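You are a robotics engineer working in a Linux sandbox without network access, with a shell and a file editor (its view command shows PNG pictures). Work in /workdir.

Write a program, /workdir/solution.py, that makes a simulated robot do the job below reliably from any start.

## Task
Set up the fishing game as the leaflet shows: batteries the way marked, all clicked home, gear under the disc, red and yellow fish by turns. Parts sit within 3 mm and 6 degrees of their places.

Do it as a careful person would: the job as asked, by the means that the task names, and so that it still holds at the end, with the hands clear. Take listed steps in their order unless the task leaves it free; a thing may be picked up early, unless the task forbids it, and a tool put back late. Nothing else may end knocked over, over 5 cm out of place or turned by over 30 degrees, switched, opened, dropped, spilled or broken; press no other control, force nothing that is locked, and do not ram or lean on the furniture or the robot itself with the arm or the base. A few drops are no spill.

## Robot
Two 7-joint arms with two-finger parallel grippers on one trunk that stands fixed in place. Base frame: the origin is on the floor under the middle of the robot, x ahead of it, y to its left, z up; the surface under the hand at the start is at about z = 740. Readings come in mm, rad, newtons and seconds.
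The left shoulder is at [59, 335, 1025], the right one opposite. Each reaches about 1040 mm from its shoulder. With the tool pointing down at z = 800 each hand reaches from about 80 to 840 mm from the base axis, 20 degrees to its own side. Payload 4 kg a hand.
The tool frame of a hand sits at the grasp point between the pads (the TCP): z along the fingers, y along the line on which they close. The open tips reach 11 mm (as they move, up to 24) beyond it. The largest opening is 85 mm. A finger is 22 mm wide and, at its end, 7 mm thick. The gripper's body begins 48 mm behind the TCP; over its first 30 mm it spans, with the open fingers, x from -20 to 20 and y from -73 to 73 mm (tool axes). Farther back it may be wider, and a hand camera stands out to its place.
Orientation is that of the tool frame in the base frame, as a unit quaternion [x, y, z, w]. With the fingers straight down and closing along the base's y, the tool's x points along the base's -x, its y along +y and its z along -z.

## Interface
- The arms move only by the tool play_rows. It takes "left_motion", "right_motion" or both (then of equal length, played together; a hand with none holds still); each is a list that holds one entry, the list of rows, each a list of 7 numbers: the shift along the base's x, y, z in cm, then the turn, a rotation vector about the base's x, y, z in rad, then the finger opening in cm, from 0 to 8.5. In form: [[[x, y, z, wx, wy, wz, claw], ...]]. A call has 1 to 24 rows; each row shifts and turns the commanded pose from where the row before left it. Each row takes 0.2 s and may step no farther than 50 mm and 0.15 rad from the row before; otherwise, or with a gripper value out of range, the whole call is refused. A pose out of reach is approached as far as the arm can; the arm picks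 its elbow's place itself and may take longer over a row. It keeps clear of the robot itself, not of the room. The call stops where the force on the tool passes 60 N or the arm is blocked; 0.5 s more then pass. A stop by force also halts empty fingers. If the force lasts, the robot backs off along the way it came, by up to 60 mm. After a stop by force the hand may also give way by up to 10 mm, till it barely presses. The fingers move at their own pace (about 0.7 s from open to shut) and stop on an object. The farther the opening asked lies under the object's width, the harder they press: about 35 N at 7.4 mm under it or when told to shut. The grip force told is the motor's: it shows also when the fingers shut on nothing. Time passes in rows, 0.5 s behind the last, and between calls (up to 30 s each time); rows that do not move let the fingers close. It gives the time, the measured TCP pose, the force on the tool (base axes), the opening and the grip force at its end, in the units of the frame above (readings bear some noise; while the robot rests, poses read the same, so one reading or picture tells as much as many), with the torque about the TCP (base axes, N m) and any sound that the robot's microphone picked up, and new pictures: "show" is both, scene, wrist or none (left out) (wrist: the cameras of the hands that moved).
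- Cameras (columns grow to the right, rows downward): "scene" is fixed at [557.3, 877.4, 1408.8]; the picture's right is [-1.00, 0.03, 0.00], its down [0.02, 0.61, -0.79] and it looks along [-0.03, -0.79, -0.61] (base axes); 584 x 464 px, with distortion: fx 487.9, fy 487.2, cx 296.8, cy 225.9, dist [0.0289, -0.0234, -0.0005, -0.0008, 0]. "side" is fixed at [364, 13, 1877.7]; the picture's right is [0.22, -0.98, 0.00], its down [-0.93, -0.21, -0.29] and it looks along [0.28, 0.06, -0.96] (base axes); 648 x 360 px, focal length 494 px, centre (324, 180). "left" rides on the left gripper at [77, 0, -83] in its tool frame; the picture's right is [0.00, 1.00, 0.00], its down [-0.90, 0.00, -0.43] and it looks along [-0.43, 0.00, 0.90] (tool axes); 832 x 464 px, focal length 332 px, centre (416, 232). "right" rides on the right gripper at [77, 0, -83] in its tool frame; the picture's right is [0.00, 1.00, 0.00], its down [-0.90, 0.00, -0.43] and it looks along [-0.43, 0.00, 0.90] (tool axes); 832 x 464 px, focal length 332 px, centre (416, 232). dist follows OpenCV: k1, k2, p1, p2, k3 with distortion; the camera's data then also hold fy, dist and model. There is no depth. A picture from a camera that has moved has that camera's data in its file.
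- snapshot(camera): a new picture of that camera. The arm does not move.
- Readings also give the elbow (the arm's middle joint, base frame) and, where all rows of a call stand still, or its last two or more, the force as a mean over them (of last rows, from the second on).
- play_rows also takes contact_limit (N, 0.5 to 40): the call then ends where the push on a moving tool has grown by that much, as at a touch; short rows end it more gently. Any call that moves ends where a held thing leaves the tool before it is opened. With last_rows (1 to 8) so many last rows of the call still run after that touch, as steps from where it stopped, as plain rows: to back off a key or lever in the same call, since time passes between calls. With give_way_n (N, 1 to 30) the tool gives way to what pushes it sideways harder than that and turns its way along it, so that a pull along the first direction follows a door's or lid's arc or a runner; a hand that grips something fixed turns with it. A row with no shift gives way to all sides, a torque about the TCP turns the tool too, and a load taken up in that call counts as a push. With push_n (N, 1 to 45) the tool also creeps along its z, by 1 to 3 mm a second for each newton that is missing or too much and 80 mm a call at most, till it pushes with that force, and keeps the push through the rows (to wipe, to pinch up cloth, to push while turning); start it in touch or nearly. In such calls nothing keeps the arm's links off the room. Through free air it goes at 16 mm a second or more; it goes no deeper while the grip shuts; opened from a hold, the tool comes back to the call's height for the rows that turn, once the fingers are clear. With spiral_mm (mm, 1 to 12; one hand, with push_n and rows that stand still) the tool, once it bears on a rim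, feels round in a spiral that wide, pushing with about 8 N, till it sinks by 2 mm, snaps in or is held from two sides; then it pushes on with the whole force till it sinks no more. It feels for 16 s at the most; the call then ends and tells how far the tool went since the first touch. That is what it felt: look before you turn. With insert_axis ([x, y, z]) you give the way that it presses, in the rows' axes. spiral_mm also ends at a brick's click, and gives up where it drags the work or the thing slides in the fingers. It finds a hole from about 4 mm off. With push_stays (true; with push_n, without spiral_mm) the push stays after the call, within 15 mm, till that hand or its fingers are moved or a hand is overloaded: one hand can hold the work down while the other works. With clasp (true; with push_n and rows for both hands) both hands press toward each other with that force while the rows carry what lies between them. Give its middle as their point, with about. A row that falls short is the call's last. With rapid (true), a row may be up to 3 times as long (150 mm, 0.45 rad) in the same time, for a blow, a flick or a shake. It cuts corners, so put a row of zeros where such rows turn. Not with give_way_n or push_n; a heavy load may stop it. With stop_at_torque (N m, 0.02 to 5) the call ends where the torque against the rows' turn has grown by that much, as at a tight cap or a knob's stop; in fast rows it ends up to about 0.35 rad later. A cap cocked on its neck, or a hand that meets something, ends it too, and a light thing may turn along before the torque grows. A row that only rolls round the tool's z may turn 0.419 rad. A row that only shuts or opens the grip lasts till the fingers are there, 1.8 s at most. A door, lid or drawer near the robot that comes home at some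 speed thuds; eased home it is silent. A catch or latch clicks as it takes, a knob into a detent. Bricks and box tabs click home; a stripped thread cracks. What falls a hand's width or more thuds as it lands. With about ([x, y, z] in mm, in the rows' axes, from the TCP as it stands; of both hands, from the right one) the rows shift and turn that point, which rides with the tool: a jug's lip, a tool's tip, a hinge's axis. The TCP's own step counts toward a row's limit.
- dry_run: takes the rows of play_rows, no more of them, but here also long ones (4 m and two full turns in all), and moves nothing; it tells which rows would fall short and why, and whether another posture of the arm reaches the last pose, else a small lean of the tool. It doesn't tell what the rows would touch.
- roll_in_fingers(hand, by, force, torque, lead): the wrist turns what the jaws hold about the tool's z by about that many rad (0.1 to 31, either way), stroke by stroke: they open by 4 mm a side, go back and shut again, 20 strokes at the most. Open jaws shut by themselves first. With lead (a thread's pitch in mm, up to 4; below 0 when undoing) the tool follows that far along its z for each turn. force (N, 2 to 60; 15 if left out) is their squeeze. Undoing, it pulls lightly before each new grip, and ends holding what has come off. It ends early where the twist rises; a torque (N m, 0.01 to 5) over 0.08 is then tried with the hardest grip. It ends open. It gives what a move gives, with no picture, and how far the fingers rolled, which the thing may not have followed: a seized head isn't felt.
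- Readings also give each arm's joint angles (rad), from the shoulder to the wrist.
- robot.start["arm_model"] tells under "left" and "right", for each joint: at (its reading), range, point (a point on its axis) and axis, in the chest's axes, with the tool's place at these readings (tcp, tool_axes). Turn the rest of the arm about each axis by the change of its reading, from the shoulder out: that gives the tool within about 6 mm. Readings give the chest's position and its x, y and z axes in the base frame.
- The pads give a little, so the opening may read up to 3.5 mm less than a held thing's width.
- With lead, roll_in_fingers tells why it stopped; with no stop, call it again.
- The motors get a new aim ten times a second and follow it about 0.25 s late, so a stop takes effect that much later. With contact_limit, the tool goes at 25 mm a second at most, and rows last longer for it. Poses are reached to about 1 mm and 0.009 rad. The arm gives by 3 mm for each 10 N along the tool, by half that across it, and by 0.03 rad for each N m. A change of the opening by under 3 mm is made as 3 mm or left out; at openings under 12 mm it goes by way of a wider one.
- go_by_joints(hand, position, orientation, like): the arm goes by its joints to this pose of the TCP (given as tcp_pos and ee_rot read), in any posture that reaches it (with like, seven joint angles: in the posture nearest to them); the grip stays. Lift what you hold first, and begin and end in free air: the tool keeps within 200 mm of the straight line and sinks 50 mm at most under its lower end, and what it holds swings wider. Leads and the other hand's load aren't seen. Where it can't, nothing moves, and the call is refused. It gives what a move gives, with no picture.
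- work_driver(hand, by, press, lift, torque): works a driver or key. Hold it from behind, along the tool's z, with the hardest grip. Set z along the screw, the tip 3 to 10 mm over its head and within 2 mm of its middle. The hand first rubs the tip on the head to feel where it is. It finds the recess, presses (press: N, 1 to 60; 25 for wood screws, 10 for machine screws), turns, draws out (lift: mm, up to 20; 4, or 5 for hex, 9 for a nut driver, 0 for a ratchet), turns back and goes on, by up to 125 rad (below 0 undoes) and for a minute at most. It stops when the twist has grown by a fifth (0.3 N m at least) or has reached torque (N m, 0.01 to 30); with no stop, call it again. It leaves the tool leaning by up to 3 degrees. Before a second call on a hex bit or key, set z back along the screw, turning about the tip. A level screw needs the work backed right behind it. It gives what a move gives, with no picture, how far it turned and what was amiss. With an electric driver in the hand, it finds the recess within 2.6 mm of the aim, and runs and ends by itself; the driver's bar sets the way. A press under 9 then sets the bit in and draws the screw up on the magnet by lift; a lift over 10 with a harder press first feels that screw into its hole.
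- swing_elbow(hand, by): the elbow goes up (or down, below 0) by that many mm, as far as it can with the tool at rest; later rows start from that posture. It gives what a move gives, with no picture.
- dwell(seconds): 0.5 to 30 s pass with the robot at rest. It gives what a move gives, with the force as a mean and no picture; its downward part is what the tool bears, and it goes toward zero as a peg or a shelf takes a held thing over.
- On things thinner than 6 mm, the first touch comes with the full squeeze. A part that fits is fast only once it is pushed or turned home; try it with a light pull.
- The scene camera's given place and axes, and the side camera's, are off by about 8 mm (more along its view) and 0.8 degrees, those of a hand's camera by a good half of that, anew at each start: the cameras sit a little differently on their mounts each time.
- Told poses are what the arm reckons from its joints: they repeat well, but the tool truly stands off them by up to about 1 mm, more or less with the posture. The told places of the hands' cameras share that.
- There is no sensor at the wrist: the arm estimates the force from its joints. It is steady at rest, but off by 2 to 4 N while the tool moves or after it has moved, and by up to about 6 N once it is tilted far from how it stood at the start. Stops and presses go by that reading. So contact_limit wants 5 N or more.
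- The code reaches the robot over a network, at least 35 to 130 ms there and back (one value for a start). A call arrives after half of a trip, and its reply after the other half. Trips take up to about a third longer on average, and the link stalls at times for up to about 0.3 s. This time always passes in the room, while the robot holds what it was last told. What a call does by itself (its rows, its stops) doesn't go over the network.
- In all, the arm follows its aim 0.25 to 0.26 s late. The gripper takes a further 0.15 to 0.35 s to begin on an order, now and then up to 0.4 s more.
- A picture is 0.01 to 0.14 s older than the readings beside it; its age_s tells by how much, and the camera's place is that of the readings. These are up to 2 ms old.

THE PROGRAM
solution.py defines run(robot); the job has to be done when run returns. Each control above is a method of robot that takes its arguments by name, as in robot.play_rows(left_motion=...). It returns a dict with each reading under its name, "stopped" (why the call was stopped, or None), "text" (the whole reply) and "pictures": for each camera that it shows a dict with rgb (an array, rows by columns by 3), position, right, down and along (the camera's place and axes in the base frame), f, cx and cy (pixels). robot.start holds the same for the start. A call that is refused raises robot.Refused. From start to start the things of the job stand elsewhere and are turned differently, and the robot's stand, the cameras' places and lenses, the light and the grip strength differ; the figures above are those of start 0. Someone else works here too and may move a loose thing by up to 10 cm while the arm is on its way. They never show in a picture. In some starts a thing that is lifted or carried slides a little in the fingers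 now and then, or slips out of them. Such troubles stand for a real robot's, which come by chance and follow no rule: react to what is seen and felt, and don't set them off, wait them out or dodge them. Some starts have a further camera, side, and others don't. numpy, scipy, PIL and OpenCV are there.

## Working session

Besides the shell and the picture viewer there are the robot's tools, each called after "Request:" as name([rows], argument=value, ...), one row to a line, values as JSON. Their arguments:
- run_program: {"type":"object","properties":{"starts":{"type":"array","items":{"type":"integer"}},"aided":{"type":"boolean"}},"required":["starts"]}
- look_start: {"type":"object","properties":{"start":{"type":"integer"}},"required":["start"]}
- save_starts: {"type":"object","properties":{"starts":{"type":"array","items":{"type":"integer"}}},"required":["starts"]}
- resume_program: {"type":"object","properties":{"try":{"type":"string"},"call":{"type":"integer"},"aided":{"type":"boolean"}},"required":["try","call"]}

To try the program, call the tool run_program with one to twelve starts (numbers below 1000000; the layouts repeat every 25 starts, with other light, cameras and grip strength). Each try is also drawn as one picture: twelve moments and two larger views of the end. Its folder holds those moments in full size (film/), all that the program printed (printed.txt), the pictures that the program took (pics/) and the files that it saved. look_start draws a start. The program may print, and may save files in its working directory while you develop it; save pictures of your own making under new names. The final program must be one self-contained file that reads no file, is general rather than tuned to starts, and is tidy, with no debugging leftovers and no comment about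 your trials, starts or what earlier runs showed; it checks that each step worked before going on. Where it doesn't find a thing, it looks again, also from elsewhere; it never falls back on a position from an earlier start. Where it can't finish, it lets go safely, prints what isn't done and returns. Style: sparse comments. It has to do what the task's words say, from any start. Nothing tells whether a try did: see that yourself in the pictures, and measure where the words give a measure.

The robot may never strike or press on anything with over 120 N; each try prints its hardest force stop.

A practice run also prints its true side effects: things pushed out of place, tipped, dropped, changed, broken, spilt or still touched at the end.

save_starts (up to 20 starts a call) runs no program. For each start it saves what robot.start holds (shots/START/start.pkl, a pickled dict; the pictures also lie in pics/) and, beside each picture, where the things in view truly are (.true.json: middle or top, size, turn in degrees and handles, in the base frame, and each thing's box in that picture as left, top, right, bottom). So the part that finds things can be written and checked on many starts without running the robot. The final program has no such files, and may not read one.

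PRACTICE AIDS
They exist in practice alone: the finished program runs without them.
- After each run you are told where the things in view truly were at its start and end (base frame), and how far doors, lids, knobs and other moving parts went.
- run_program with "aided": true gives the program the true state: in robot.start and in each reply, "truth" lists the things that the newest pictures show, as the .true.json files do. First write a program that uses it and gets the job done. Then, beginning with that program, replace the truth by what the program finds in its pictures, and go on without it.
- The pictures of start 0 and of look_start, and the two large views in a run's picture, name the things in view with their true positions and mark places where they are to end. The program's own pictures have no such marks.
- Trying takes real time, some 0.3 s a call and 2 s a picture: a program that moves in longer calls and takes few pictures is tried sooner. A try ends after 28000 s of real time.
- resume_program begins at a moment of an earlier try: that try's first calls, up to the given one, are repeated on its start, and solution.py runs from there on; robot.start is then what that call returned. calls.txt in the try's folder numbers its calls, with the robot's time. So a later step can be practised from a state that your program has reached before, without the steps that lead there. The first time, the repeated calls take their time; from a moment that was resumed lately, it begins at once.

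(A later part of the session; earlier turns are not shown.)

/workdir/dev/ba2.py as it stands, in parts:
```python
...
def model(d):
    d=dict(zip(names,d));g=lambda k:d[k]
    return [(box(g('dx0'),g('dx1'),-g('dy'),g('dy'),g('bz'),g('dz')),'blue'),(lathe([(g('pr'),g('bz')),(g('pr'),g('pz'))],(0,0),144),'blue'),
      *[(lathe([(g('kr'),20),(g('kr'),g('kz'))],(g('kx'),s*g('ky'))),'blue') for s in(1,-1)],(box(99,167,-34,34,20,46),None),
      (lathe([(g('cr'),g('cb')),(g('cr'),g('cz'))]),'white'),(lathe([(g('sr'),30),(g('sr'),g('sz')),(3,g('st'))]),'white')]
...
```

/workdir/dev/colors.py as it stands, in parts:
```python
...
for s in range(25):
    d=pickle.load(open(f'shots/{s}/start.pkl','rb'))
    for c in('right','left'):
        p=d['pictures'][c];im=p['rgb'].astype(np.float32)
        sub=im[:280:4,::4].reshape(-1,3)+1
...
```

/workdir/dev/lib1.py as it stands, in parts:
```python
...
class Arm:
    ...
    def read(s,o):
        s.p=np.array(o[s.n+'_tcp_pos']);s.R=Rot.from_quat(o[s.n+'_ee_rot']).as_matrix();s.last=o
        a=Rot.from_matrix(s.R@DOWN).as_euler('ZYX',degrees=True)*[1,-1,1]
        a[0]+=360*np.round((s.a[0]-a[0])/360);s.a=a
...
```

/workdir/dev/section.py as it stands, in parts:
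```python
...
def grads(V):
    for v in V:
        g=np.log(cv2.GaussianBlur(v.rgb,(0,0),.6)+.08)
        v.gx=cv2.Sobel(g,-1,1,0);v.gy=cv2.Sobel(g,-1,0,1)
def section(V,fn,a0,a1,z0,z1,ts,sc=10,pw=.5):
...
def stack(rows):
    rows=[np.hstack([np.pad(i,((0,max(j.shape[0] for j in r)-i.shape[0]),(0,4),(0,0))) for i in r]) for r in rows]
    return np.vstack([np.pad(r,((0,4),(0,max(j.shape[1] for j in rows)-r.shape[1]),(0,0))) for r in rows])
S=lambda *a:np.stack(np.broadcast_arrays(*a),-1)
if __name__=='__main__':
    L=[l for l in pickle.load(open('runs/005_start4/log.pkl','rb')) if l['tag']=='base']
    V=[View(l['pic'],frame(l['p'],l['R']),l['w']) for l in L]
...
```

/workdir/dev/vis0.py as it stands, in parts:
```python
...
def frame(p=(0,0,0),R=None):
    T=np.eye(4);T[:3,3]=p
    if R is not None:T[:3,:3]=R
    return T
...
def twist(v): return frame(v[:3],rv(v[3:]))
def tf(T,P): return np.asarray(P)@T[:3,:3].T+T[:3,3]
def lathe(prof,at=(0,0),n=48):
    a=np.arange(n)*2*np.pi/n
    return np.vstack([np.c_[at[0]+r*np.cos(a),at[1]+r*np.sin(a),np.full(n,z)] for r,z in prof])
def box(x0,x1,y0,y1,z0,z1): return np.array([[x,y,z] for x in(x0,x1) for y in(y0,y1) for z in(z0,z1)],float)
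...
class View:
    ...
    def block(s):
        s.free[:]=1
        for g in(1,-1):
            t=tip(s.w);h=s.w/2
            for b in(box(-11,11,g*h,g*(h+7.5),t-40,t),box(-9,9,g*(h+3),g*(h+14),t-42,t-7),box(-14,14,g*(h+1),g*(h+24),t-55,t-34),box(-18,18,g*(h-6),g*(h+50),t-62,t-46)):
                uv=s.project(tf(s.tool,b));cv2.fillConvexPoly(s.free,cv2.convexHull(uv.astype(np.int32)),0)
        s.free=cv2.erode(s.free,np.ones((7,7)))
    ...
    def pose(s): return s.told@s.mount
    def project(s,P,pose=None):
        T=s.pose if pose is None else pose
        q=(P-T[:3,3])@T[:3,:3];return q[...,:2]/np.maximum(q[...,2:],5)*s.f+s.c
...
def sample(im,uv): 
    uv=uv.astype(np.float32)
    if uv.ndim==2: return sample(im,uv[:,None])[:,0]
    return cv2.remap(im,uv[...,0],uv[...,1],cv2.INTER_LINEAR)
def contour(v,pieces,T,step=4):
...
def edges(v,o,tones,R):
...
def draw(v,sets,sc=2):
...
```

Request:
run_program(starts=[4], aided=true)

```text
start 4: the program ran to its end; ended at 123 s after 83 calls; force stops 0; side effects: none; picture: runs/006_start4/film.png
truly, at the start (base frame, mm): fishing game base middle [503.0, -81.0, 776.0], turned 7.0 degrees; drive gear middle [645.0, -386.0, 745.0], turned -136.0 degrees; pond disc middle [463.0, 170.0, 760.0], turned -100.0 degrees; red toy fish middle [792.0, -44.0, 760.0], turned -91.0 degrees; yellow toy fish middle [715.0, 79.0, 760.0], turned -21.0 degrees; red toy fish middle [651.0, 269.0, 760.0], turned 109.0 degrees; yellow toy fish middle [458.0, 310.0, 760.0], turned -170.0 degrees; red toy fish middle [705.0, 295.0, 760.0], turned -85.0 degrees; yellow toy fish middle [656.0, 390.0, 760.0], turned 119.0 degrees; toy fishing rod middle [640.0, -246.0, 820.0], turned -90.0 degrees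; toy fishing rod middle [640.0, -302.0, 820.0], turned -90.0 degrees; round battery middle [465.0, -269.0, 753.0], turned -74.0 degrees; round battery middle [614.0, -482.0, 753.0], turned -16.0 degrees; battery cover middle [536.0, -518.0, 758.0], turned -1.0 degrees; hub cap middle [706.0, -340.0, 749.0], turned -92.0 degrees; parts holder middle [589.0, -274.0, 760.0], turned -90.0 degrees
truly, at the end (base frame, mm): fishing game base middle [503.0, -81.0, 776.0], turned 7.0 degrees; drive gear middle [645.0, -386.0, 745.0], turned -136.0 degrees; pond disc middle [463.0, 170.0, 760.0], turned -100.0 degrees; red toy fish middle [792.0, -44.0, 760.0], turned -91.0 degrees; yellow toy fish middle [715.0, 79.0, 760.0], turned -21.0 degrees; red toy fish middle [651.0, 269.0, 760.0], turned 109.0 degrees; yellow toy fish middle [458.0, 310.0, 760.0], turned -170.0 degrees; red toy fish middle [705.0, 295.0, 760.0], turned -85.0 degrees; yellow toy fish middle [656.0, 390.0, 760.0], turned 119.0 degrees; toy fishing rod middle [640.0, -246.0, 820.0], turned -90.0 degrees; toy fishing rod middle [640.0, -302.0, 820.0], turned -90.0 degrees; round battery middle [465.0, -269.0, 753.0], turned -74.0 degrees; round battery middle [614.0, -482.0, 753.0], turned -16.0 degrees; battery cover middle [536.0, -518.0, 758.0], turned -1.0 degrees; hub cap middle [706.0, -340.0, 749.0], turned -92.0 degrees; parts holder middle [589.0, -274.0, 760.0], turned -90.0 degrees
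and): the arm was blocked (forearm on something outside); the commanded pose is now the measured one
right cmd [ 541.4 -517.   826. ] [-170.   10.    0.] [] stopped in row 3 (right hand): the arm was blocked; the commanded pose is now the measured one
right cmd [ 518.2 -496.7  820.2] [-50.  30.   0.] [] stopped in row 2 (right hand): the arm was blocked; the commanded pose is now the measured one
right cmd [ 608.3 -479.9  819. ] [-200.    0.    0.] ['right hand out of reach, approached as far as the arm can: row 11 (row 11: joint 5, 7 at its end (1 is at the shoulder); short by 1.0 mm and 0.087 rad)'] None
right cmd [ 616.1 -476.3  819. ] [-290.    0.    0.] ['right hand out of reach, approached as far as the arm can: row 1 (row 1: joint 5, 7 at its end (1 is at the shoulder); short by 2.0 mm and 0.14 rad)'] None
right cmd [ 600. -420.  980.] [-290.    0.    0.] ['right hand out of reach, approached as far as the arm can: row 1 (row 1: joint 5, 7 at its end (1 is at the shoulder); short by 13.0 mm and 0.14 rad)'] None
right cmd [ 630.7 -425.2  823.3] [-290.   25.    0.] ['right hand out of reach, approached as far as the arm can: row 1 (row 1: joint 5, 7 at its end (1 is at the shoulder); short by 4.0 mm and 0.105 rad)'] None
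right cmd [ 660. -400.  980.] [-290.    0.    0.] ['right hand out of reach, approached as far as the arm can: row 1 (row 1: joint 5, 7 at its end (1 is at the shoulder); short by 14.0 mm and 0.14 rad)'] None
right cmd [ 600.5 -382.6  954.4] [-290.   35.    0.] ['right hand out of reach, approached as far as the arm can: row 1 (row 1: joint 5, 7 at its end (1 is at the shoulder); short by 9.0 mm and 0.105 rad)'] None
right cmd [ 668.9 -353.5  980.7] [-250.   20.    0.] ['right hand out of reach, approached as far as the arm can: row 1 (row 1: joint 5, 7 at its end (1 is at the shoulder); short by 19.0 mm and 0.105 rad)'] None
right cmd [ 676.3 -174.4  964. ] [-110.   30.    0.] ['right hand out of reach, approached as far as the arm can: row 12 (row 12: joint 5, 6 at its end (1 is at the shoulder); short by 13.0 mm and 0.052 rad)'] None
right cmd [ 868.8 -125.   843.6] [ 0. 20.  0.] ['right hand out of reach, approached as far as the arm can: row 5 (row 5: joint 4 at its end (1 is at the shoulder); short by 12.0 mm and 0.017 rad)'] None
right cmd [864.2   0.  842.8] [ 0. 25.  0.] ['right hand out of reach, approached as far as the arm can: row 2 (row 2: joint 4 at its end (1 is at the shoulder); short by 43.0 mm and 0.017 rad)'] None
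```

```bash
cd /workdir; python3 - <<'E'
import pickle,cv2,numpy as np
L=pickle.load(open('runs/006_start4/log.pkl','rb'))
a=[cv2.resize(l['pic']['rgb'][::-1,::-1][100:364,236:596],None,fx=2.2,fy=2.2,interpolation=cv2.INTER_CUBIC) for l in L if l['tag']=='leaf']
b=[l for l in L if l['tag']=='rod'][-1]
a.append(cv2.resize(b['pic']['rgb'][::-1,::-1][120:384,236:596],None,fx=2.2,fy=2.2,interpolation=cv2.INTER_CUBIC))
cv2.imwrite('tmp/a.png',np.vstack([np.hstack(a[:2]),np.hstack(a[2:])])[...,::-1])
E
```

```text
(no output)
```

View /workdir/tmp/a.png

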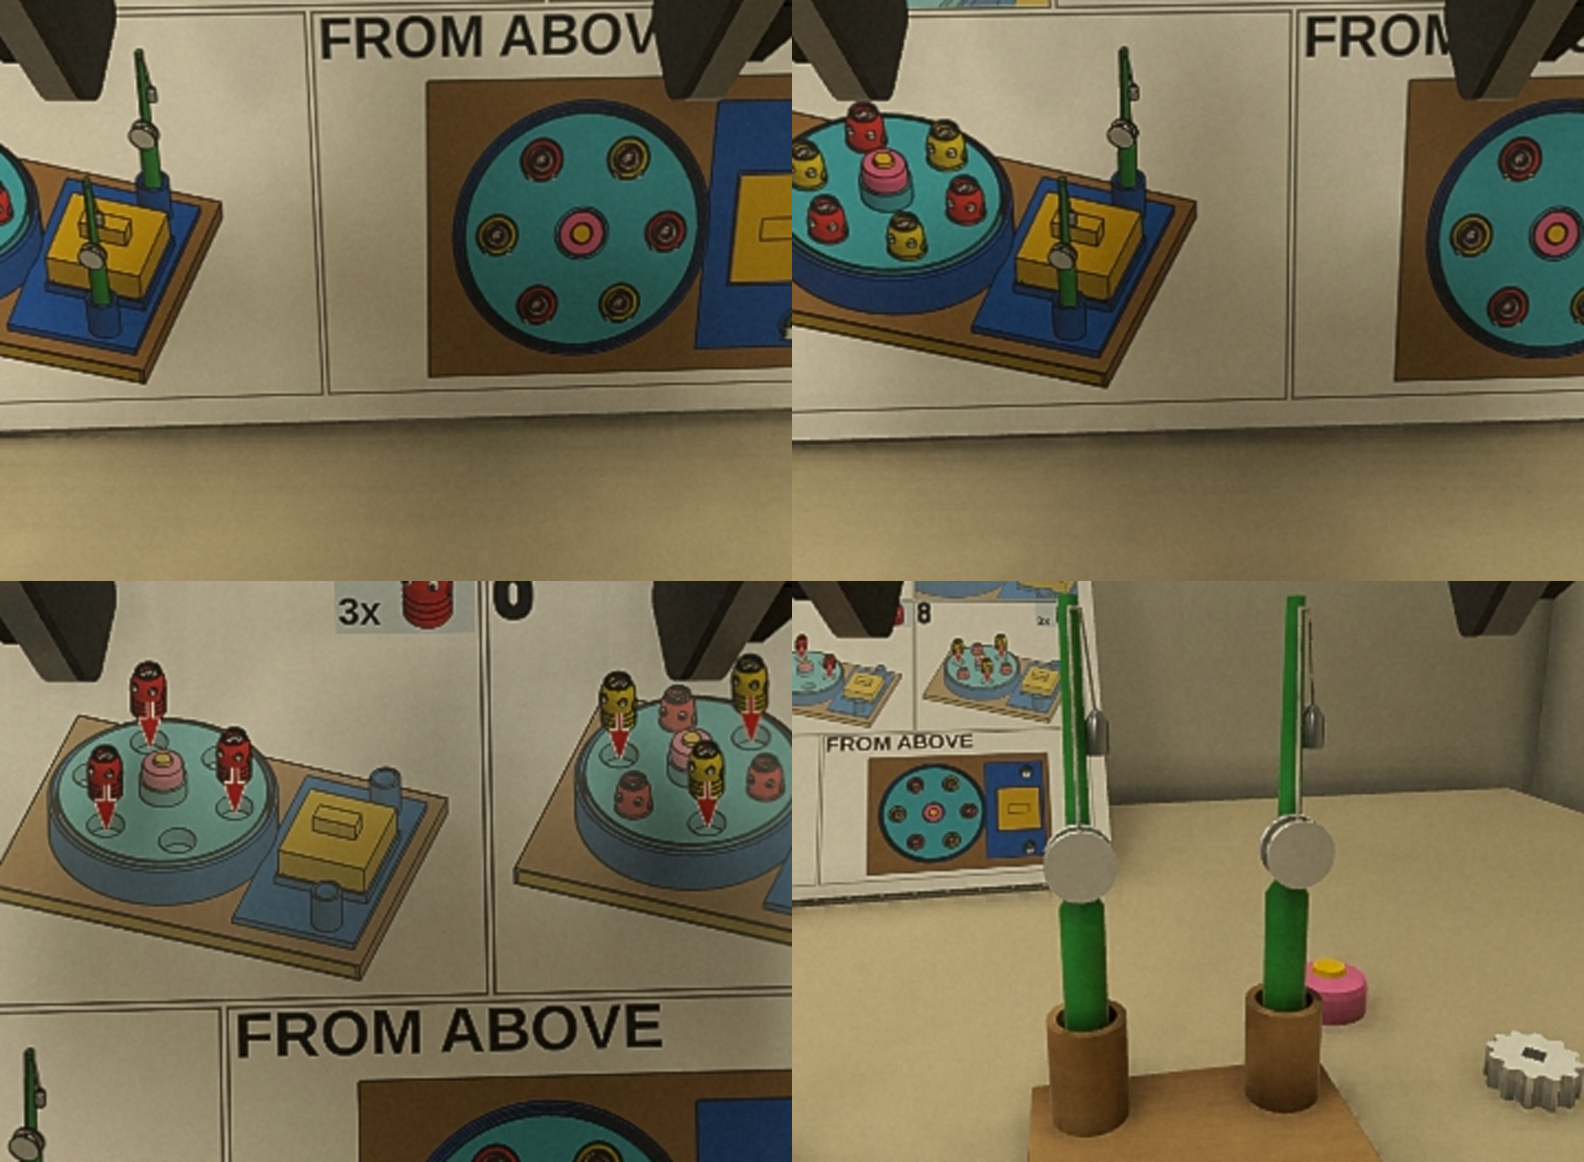

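```bash
cd /workdir; cat > dev/ortho.py <<'E'
import sys,pickle;sys.path.insert(0,'dev');sys.path.insert(0,'.')
from vis0 import *
from tools_layout import things
L=pickle.load(open('runs/006_start4/log.pkl','rb'))
for l in L[:14]: print(l['tag'],l['p'],l['last']['right_elbow'],np.array(l['last']['right_joint angles']))
X,Y=np.meshgrid(np.arange(1200,150,-5.),np.arange(900,-900,-5.),indexing='ij');P=np.stack([X,Y,X*0+740],-1)
ims=[]
for s in range(25):
    d=pickle.load(open(f'shots/{s}/start.pkl','rb'));out=np.zeros(X.shape+(3,),np.uint8)
    for c in('scene','side','left','right'):
        v=View(d['pictures'][c],None,85,g=1/255)
        if c in('left','right'):
            v.tool=frame(d[c+'_tcp_pos'],Rot.from_quat(d[c+'_ee_rot']).as_matrix());v.block();v.free=cv2.erode(v.free,np.ones((41,41)))
        uv=v.project(P);ok=sample(v.free,uv)>.99
        if c=='left': ok&=Y>0
        if c=='right': ok&=Y<=0
        out[ok]=sample(v.raw,uv)[ok]
    for y in range(-800,801,100): out[-6:,int((900-y)/5)]=(255,0,0) if y%500 else (255,255,255)
    for x in range(200,1201,100): out[int((1200-x)/5),:6]=(255,0,0) if x%500 else (255,255,255)
    cv2.putText(out,str(s),(8,14),0,.5,(255,0,255));ims.append(out)
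cv2.imwrite('tmp/a.png',np.vstack([np.hstack(ims[i*5:i*5+5]) for i in range(5)])[...,::-1])
E
python3 dev/ortho.py
```

```text
base [492.8 -72.2 884.2] [354.1, -322.0, 1325.9] [ 0.05  0.79 -0.86  1.53  0.64  1.12  1.74]
base [519.7 -58.9 885. ] [329.9, -263.1, 1339.9] [ 0.26  0.73 -0.47  1.41  0.35  1.08  0.43]
base [534.3 -87.5 885. ] [300.1, -224.0, 1353.9] [ 0.44  0.67 -0.06  1.43  0.04  1.03 -0.85]
base [ 506.1 -100.9  884.3] [255.2, -180.1, 1365.8] [ 0.68  0.62  0.33  1.57 -0.23  0.99 -2.2 ]
cover [ 530.8 -525.4  845.1] [317.2, -482.0, 1322.2] [-0.52  0.78  0.24  1.5  -0.67  1.16 -0.82]
cover [ 529.8 -525.4  843.8] [318.0, -482.2, 1321.1] [-0.52  0.79  0.24  1.5  -0.65  1.16 -0.8 ]
cover [ 530.1 -524.   842.3] [324.9, -482.0, 1315.1] [-0.5   0.81  0.23  1.44 -0.6   1.2  -0.75]
cover [ 529.7 -523.   842.6] [325.9, -482.0, 1312.9] [-0.5   0.81  0.23  1.43 -0.59  1.21 -0.74]
cover [ 529.5 -517.5  844.1] [333.0, -485.1, 1305.0] [-0.5   0.84  0.2   1.36 -0.53  1.28 -0.65]
cell [ 596.3 -460.5  813.5] [331.0, -308.3, 1345.9] [ 0.1   0.7   0.19  1.89 -2.2  -0.33 -1.71]
cell [ 611.8 -487.9  819.5] [341.0, -495.1, 1291.0] [-0.51  0.89 -0.45  1.32 -2.73 -1.02 -1.93]
cell [ 608.9 -481.1  819.5] [354.1, -433.8, 1306.9] [-0.33  0.84 -0.1   1.34 -3.06 -0.96 -3.06]
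cell [ 608.2 -482.8  819.2] [352.9, -435.1, 1307.3] [-0.33  0.84 -0.1   1.35 -3.06 -0.96 -3.06]
gear [ 608.9 -483.4  819.7] [353.0, -437.0, 1306.9] [-0.33  0.84 -0.1   1.34 -3.06 -0.97 -3.06]
```

View /workdir/tmp/a.png

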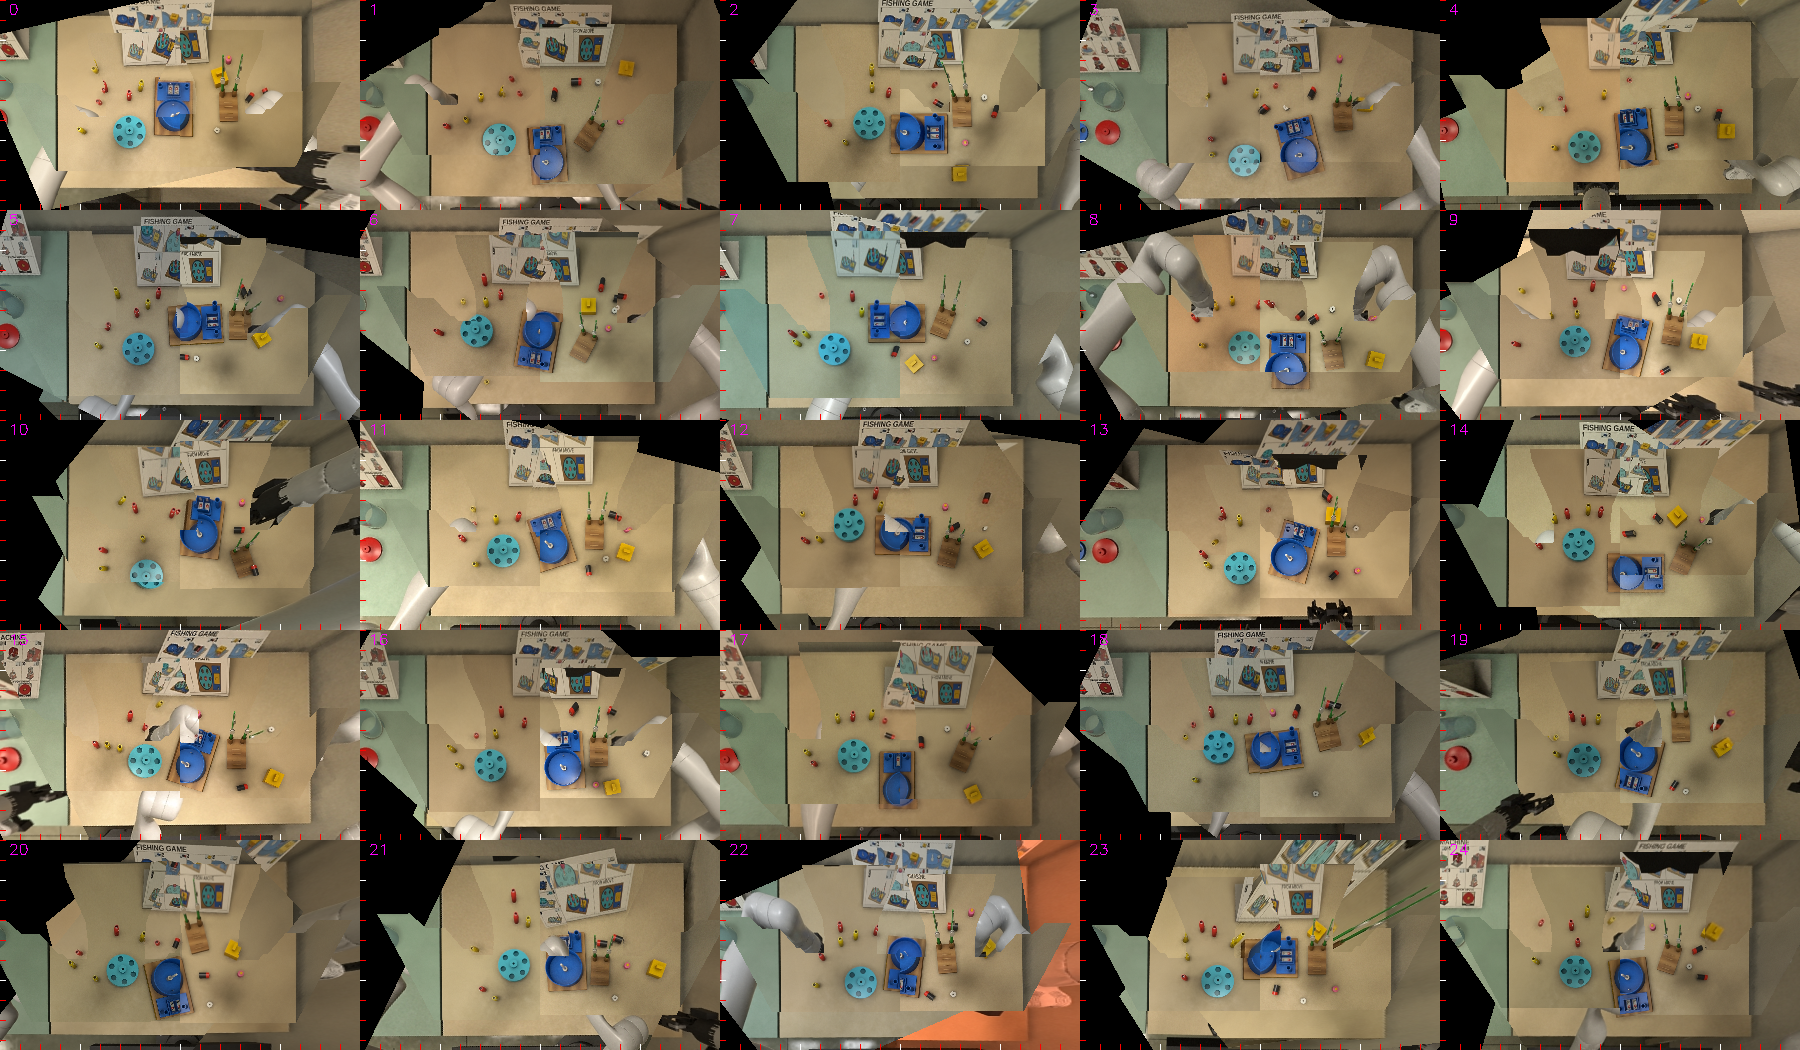

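```bash
cd /workdir
cat > dev/parts.py <<'E'
import sys,pickle;sys.path.insert(0,'dev')
from section import *
L=pickle.load(open('runs/006_start4/log.pkl','rb'))+[l for l in pickle.load(open('runs/005_start4/log.pkl','rb')) if l['tag']=='base']
BASE=[(np.vstack([box(80.3,171.7,-79.7,79.7,14,19),box(81.2,170.8,-78.8,78.8,14,20)]),'blue'),(lathe([(81.9,14),(81.9,46),(80.3,48)],(0,0),144),'blue'),
      *[(lathe([(10.9,20),(10.9,50)],(146,s*64)),'blue') for s in(1,-1)],(box(99,167,-34,34,20,46),None),
      (lathe([(11,20),(11,32)]),'white'),(lathe([(5,30),(5,70),(3.2,73)]),'white')]
def fit(V,model,x,Rs,mount=False,prior=.02,step=3):
    x=np.array(x,float);x0=x.copy()
    for R in Rs:
        obs=[]
        for v in V:
            if mount: v.mount=twist(x[:6])
            o,t=contour(v,*model(x),step=step);e=edges(v,o,t,R) if len(o) else np.zeros(0);k=np.isfinite(e);obs.append((o[k],o[k,:2]+e[k,None]*o[k,2:4]))
        def res(x):
            M,T=model(x);P=tf(T,np.vstack([p for p,_ in M]));r=[]
            for v,(o,e) in zip(V,obs):
                Q=P[o[:,4].astype(int)]*(1-o[:,6:7])+P[o[:,5].astype(int)]*o[:,6:7]
                r.append(((v.project(Q,v.told@twist(x[:6]) if mount else None)-e)*o[:,2:4]).sum(1))
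            r=np.concatenate(r);c=R/4
            return np.r_[np.sign(r)*c*np.sqrt(np.log1p((r/c)**2)),(x-x0)*prior]
        s=least_squares(res,x,max_nfev=6);x=s.x
    print(len(s.fun),np.median(np.abs(s.fun)).round(2),x);return x,obs
V=[View(l['pic'],frame(l['p'],l['R']),l['w']) for l in L]
for v,l in zip(V,L): v.tag=l['tag'];v.arm=l['arm'];v.block();v.free=cv2.erode(v.free,np.ones((21,21)))
for arm in('left','right'):
    x,_=fit([v for v in V if v.arm==arm and v.tag=='base'][:4],lambda x:(BASE,twist([x[6],x[7],740,0,0,x[8]])),[0]*6+[461,-85,7],(25,15,8,4,3),True)
    for v in V:
        if v.arm==arm: v.mount=twist(x[:6]);v.block()
def near(P,d):
    P=np.array(P,float);o=[]
    for v in V:
        u=v.project(P)
        if np.linalg.norm(v.pose[:3,3]-P)<d and 30<u[0]<800 and 20<u[1]<440 and v.free[int(u[1]),int(u[0])]: o.append(v)
    print(len(o),end=' views ');return o
if __name__=='__main__':
    an=np.arange(0,6.28,.25);grads(V)
    rev=lambda c:(lambda a,z,t:S(c[0]+a*np.cos(t),c[1]+a*np.sin(t),z+740))
    W=near([458,310,760],250);print('fish')
    x,_=fit(W,lambda x:([(lathe(list(zip(x[2:],[0,4,10,18,26,33,40]))),'yellow')],frame([x[0],x[1],740])),[458,310,9,11,11.7,12,11.7,10.5,8.5],(8,4,3,3),prior=.5)
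    ims=[section(W,rev(x),1,16,-3,45,an)]
    W=near([463,170,760],260);print('disc')
    x,_=fit(W,lambda x:([(lathe([(x[2],x[3]),(x[2],x[4])],n=144),'teal')]+[(lathe([(x[5],x[4])],x[6]*np.array([np.cos(a),np.sin(a)])),'dark') for a in np.radians(x[7]+np.arange(6)*60)]+[(lathe([(x[8],x[9])]),'dark')],frame([x[0],x[1],740])),[463,170,75,0,24,13,54,-100,5.5,41],(8,4,3,3))
    ims.append(section(W,rev(x),1,80,-3,45,an))
    ims.append(section(W,lambda a,z,t:S(x[0]+x[6]*np.cos(np.radians(x[7]+60*int(t/7)))+a*np.cos(t),x[1]+x[6]*np.sin(np.radians(x[7]+60*int(t/7)))+a*np.sin(t),z+740),5,18,-3,45,np.arange(.1,42,.45)))
    W=near([706,-340,750],330);print('cap')
    x,_=fit(W,lambda x:([(lathe([(x[2],0),(x[2],x[3]),(x[4],x[5])]),'pink'),(lathe([(x[6],x[5]),(x[6],x[7])]),'yellow')],frame([x[0],x[1],740])),[706,-340,15,11,9,15,6,18],(8,4,3,3),prior=.3,step=2)
    ims.append(section(W,rev(x),1,20,-3,45,an))
    W=near([640,-246,830],290);print('rod')
    x,_=fit(W,lambda x:([(lathe([(x[2],20),(x[2],x[3]),(x[4],x[3]+4)]),'green'),(lathe([(x[4],x[3]+4),(x[5],x[6])]),'green'),(lathe([(10,0),(10,30)]),None)],frame([x[0],x[1],750])),[640,-246,6,62,3.5,2,140],(8,4,3,3),prior=.3,step=2)
    W=near([536,-518,760],330);print('cover')
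    x,o=fit(W,lambda x:([(box(-x[3],x[3],-x[4],x[4],0,x[5]),'yellow'),(box(-15,15,-7,7,20,36),'yellow')],twist([x[0],x[1],740,0,0,x[2]])),[536,-518,-1,33,35,22],(8,4,3,3),step=2)
    T=twist([x[0],x[1],740,0,0,x[2]])
    im2=[section(W,lambda a,z,t:tf(T,S(a,t,z)),-38,38,-3,42,[-3,0,3]),section(W,lambda a,z,t:tf(T,S(t,a,z)),-38,38,-3,42,[-8,-3,0,3,8])]
    W=near([614,-482,753],260);print('cell')
    x,o=fit(W,lambda x:([(lathe([(x[3],-x[4]),(x[3],x[4])]),'cell')],twist([x[0],x[1],752.7,0,0,x[2]])@twist([0,0,0,0,90,0])),[614,-482,-16,12.7,24.5],(8,4,3,3),step=2)
    cv2.imwrite('tmp/a.png',stack([ims,im2]))
E
python3 dev/parts.py
```

```text
1600 0.27 [  2.9   -3.74   2.15  -0.59  -2.22   3.61 458.62 -83.86   1.97]
1644 0.23 [-11.56  -7.04   5.52  -0.1    2.26  -4.82 461.32 -89.79  12.04]
7 views fish
268 0.72 [459.81 308.74   9.67  11.1   11.7   11.74  12.09  10.86   7.24]
6 views disc
2195 1.0 [ 462.87  169.62   74.42    7.33   27.23   12.93   54.13 -106.47    4.42   41.2 ]
7 views cap
121 1.08 [ 705.75 -331.88   15.39    5.96    9.     22.15   16.16   21.27]
4 views rod
404 0.89 [ 639.04 -245.02    8.77   58.93    1.92    2.76  138.74]
11 views cover
2258 0.7 [ 540.64 -521.85    4.4    31.78   33.84   25.48]
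12 views cell
813 0.27 [ 612.32 -479.77  -10.3    12.8    24.03]
```

View /workdir/tmp/a.png

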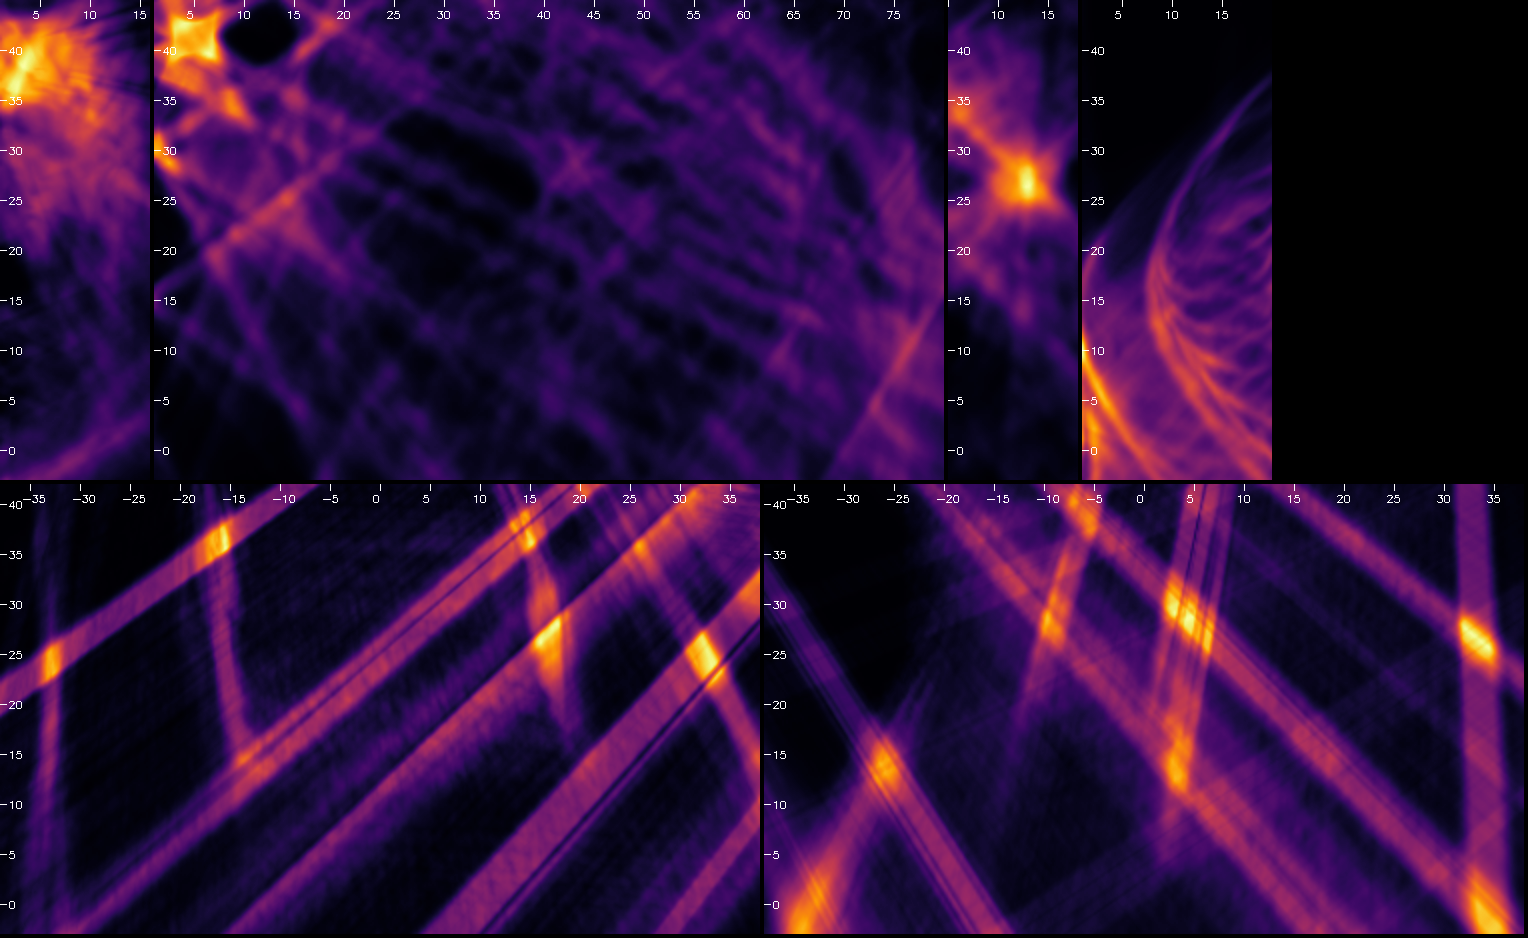

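```bash
cd /workdir; python3 - <<'E'
s=open('dev/parts.py').read()
s=s.replace("if v.arm==arm and v.tag=='base'][:4]","if v.arm==arm and v.tag in('base','disc','fish')]").replace("(25,15,8,4,3),True)","(25,15,8,4,3),True,prior=np.array([.1]*3+[3]*3+[.01]*3))")
s=s.replace("[536,-518,-1,33,35,22]","[536,-518,-1,33,35,25]").replace("[463,170,75,0,24,13,54,-100,5.5,41]","[463,170,75,10,27,13,54,-100,5.5,41]")
s+='''
    def fing(x,w): 
        t=tip(w)+x[0]
        return [(np.vstack([box(-x[1]+x[5],x[1]+x[5],g*(w/2+x[2])+x[6],g*(w/2+x[3])+x[6],t-37,t-x[7]),box(-x[4]+x[5],x[4]+x[5],g*(w/2+x[2])+x[6],g*(w/2+x[3])+x[6],t-37,t)]),'black') for g in(1,-1)]
    import copy
    W=[copy.copy(v) for v in V if v.arm=='right' and v.tag in('cover','cell','leaf','rod')]
    for v in W:
        v.told=np.linalg.inv(v.tool)@v.told;v.free=np.ones_like(v.free);v.free[400:]=0;v.free[335:,:265]=0;v.free[335:,580:]=0
    x,o=fit(W,lambda x:(fing(x,85.2),np.eye(4)),[0,11,0,7,9,0,0,3],(8,4,3,3),step=2,prior=np.array([.1,9,.1,.1,.1,9,.1,.1]))
    i=-1
    im=draw(W[i],[(o[i][0][:,:2],(0,255,0)),(o[i][1],(0,0,255))],4)[1200:,700:1300]
    g=near([645,-386,751],330);rect=[]
    for v in sorted(g,key=lambda v:np.linalg.norm(v.pose[:2,3]-[645,-386]))[:3]:
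        X,Y=np.meshgrid(np.arange(-20,20,.125),np.arange(20,-20,-.125));rect.append(sample(v.raw,v.project(tf(twist([645,-386,751,0,0,-136]),S(X,Y,0))))[...,::-1])
    cv2.imwrite('tmp/a.png',stack([ims,im2,[im[:420]]+rect]))
'''
open('dev/parts.py','w').write(s)
E
python3 dev/parts.py
```

```text
2243 0.34 [ -4.84  -3.29   2.45  -0.48  -0.3   -0.53 460.38 -86.31   6.51]
8775 0.38 [ -0.92  -7.53   5.31  -0.05  -0.29   0.24 460.48 -84.8    6.42]
7 views fish
476 0.49 [457.78 309.57  10.61  11.11  11.7   11.94  11.96  10.71   5.93]
6 views disc
3183 0.33 [ 462.66  169.64   74.98    8.35   26.99   12.93   54.01 -100.27    5.15   41.17]
7 views cap
1069 0.39 [ 705.72 -341.11   14.7    12.48    9.     14.75    6.35   17.31]
4 views rod
530 0.31 [ 641.74 -246.24    5.79   61.77    3.35    2.33  140.02]
12 views cover
2857 0.34 [ 535.05 -518.42   -1.29   32.73   34.88   22.9 ]
12 views cell
1231 0.28 [ 612.25 -482.53  -15.98   12.83   24.05]
1772 0.74 [-0.27 11.07 -0.06  6.09  8.18 -0.07  0.9   3.48]
12 views 
```

View /workdir/tmp/a.png

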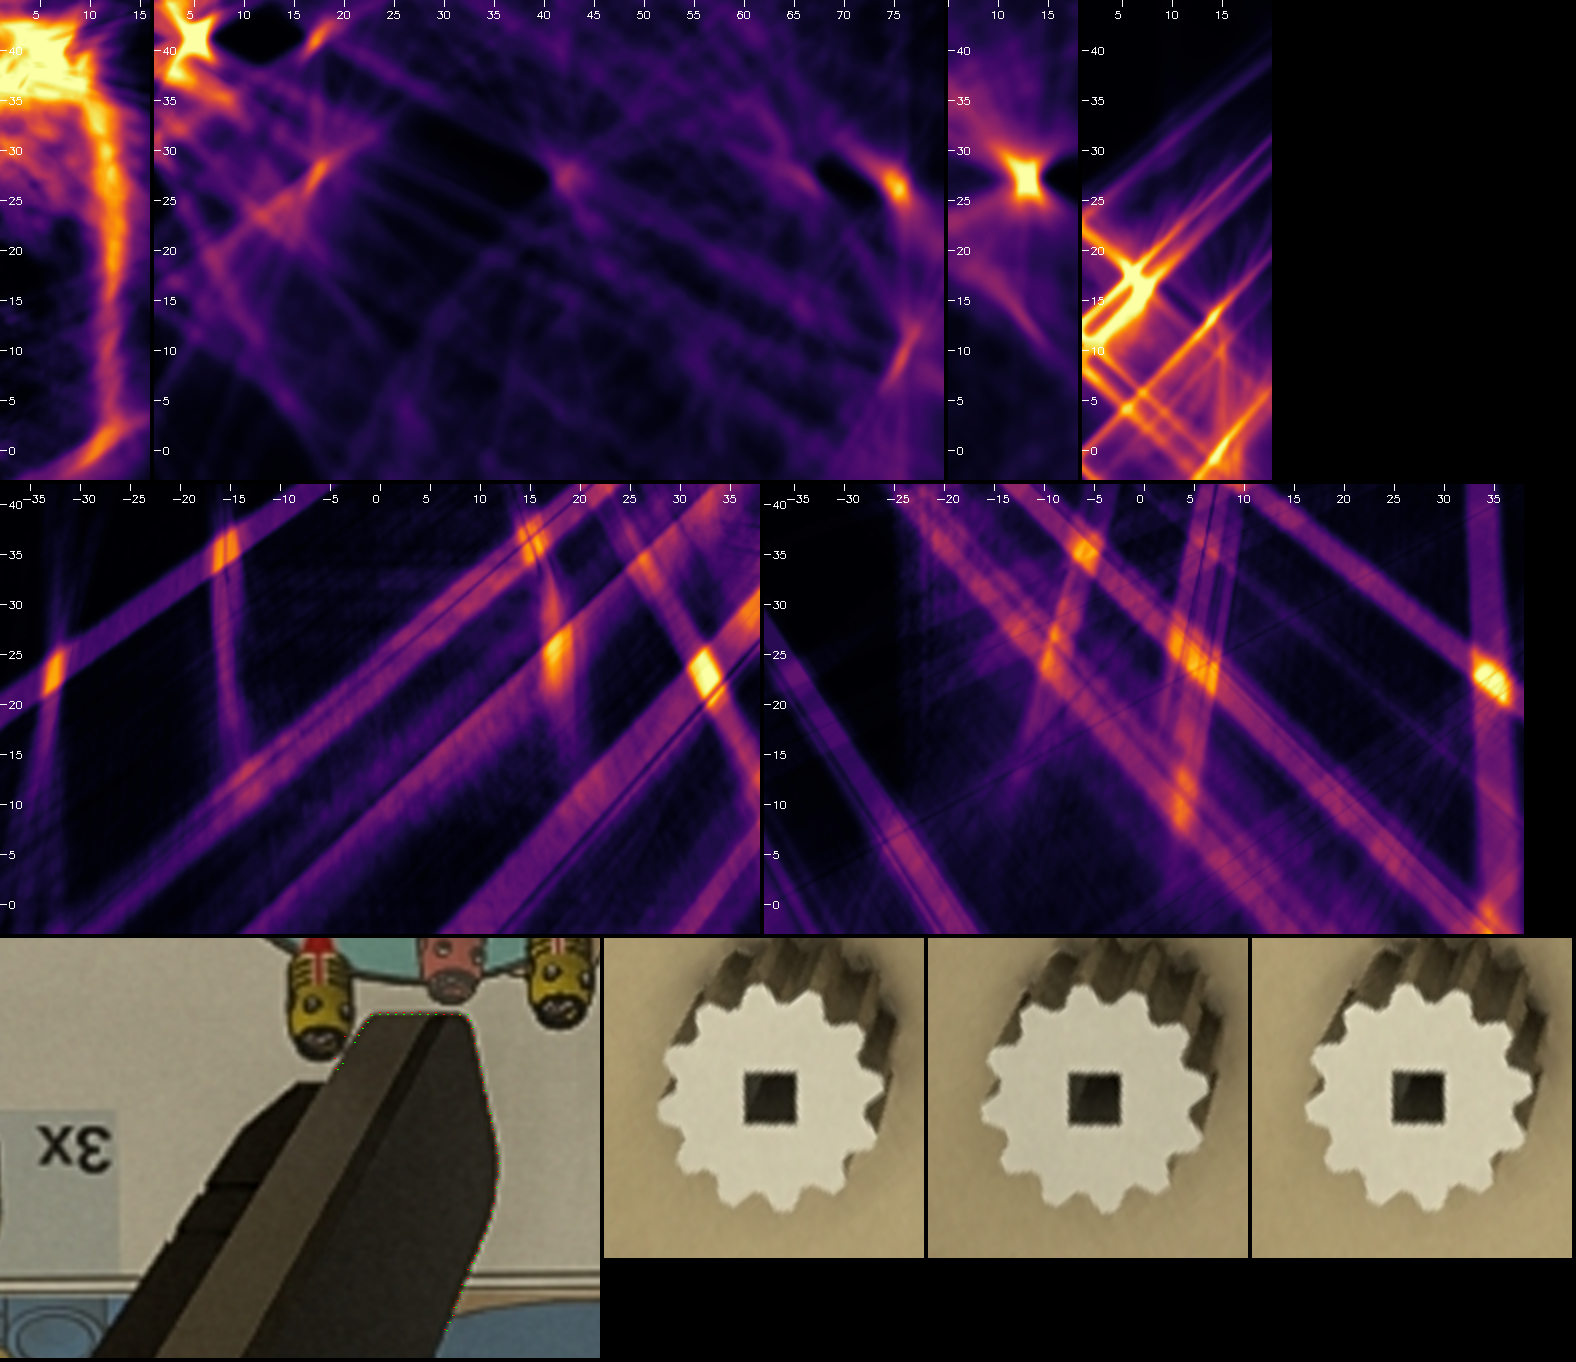

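```bash
cd /workdir
python3 - <<'E'
import sys,pickle;sys.path.insert(0,'dev')
from vis0 import *
L=pickle.load(open('runs/006_start4/log.pkl','rb'))+pickle.load(open('runs/005_start4/log.pkl','rb'))[:18]
for arm in('right','left'):
    l_=[l for l in L if l['arm']==arm]
    Tc=[View(l['pic'],None,85).told for l in l_];Tt=[frame(l['p'],l['R']) for l in l_]
    M=np.linalg.inv(Tt[0])@Tc[0]
    def d(x):
        o=[]
        for c,t in zip(Tc,Tt):
            t2=c@np.linalg.inv(M@twist(x[:6]));o.append(np.r_[t2[:3,3]-t[:3,3],np.degrees(Rot.from_matrix(t2[:3,:3]@t[:3,:3].T).as_rotvec())])
        return np.array(o)
    s=least_squares(lambda x:((d(x)-x[6:])*[1,1,1,3,3,3]).ravel(),np.zeros(12))
    print(arm,(M@twist(s.x[:6]))[:3].round(4).tolist(),s.x[6:],(d(s.x)-s.x[6:]).std(0))
    for l,r in list(zip(l_,d(s.x)))[::4]: print('  ',l['p'],r)
E
```

```text
right [[0.0001, -0.9027, -0.4302, 76.8317], [1.0, 0.0, 0.0002, -0.0859], [-0.0002, -0.4302, 0.9027, -83.0961]] [-0.81  0.72  0.65 -0.04  0.09 -0.03] [0.17 0.14 0.18 0.04 0.04 0.04]
   [492.8 -72.2 884.2] [-0.66  0.73  0.76 -0.01  0.12  0.07]
   [ 530.8 -525.4  845.1] [-0.67  1.01  0.85 -0.06  0.1   0.04]
   [ 529.5 -517.5  844.1] [-0.77  0.69  0.53 -0.06  0.1  -0.02]
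   [ 608.2 -482.8  819.2] [-0.97  0.95  0.86 -0.1   0.07 -0.05]
   [ 662.3 -230.   939.3] [-0.78  0.71  0.63 -0.07  0.04 -0.01]
   [ 858.5 -124.9  849.6] [-0.57  0.72  0.57  0.02  0.09 -0.05]
   [591.9 -70.1 839.6] [-0.78  0.64  0.61  0.01  0.08  0.07]
   [519.7 -16.3 856.2] [-1.09  0.98  0.7   0.01  0.11  0.04]
   [535.6 -78.1 885. ] [-0.91  0.6   0.68 -0.06  0.06 -0.05]
   [592.2 -70.1 839.3] [-0.88  0.77  0.58 -0.01  0.08 -0.03]
   [ 546.9 -143.9  857.1] [-0.96  0.63  0.27 -0.01  0.14 -0.04]
left [[0.0004, -0.9026, -0.4305, 76.9293], [1.0, 0.0004, 0.0002, -0.0523], [-0.0001, -0.4305, 0.9026, -82.9685]] [-0.33 -0.71  0.42 -0.03  0.1  -0.06] [0.13 0.16 0.18 0.04 0.02 0.05]
   [471.2 -71.9 885.4] [-0.49 -0.81  0.05 -0.02  0.1   0.03]
   [449.2 206.8 833.9] [-0.21 -0.93  0.38 -0.05  0.08  0.01]
   [457.4 310.  839.7] [-0.37 -0.55  0.24 -0.01  0.13 -0.06]
   [429.7 358.6 816.1] [-0.26 -0.55  0.36 -0.09  0.08 -0.06]
```

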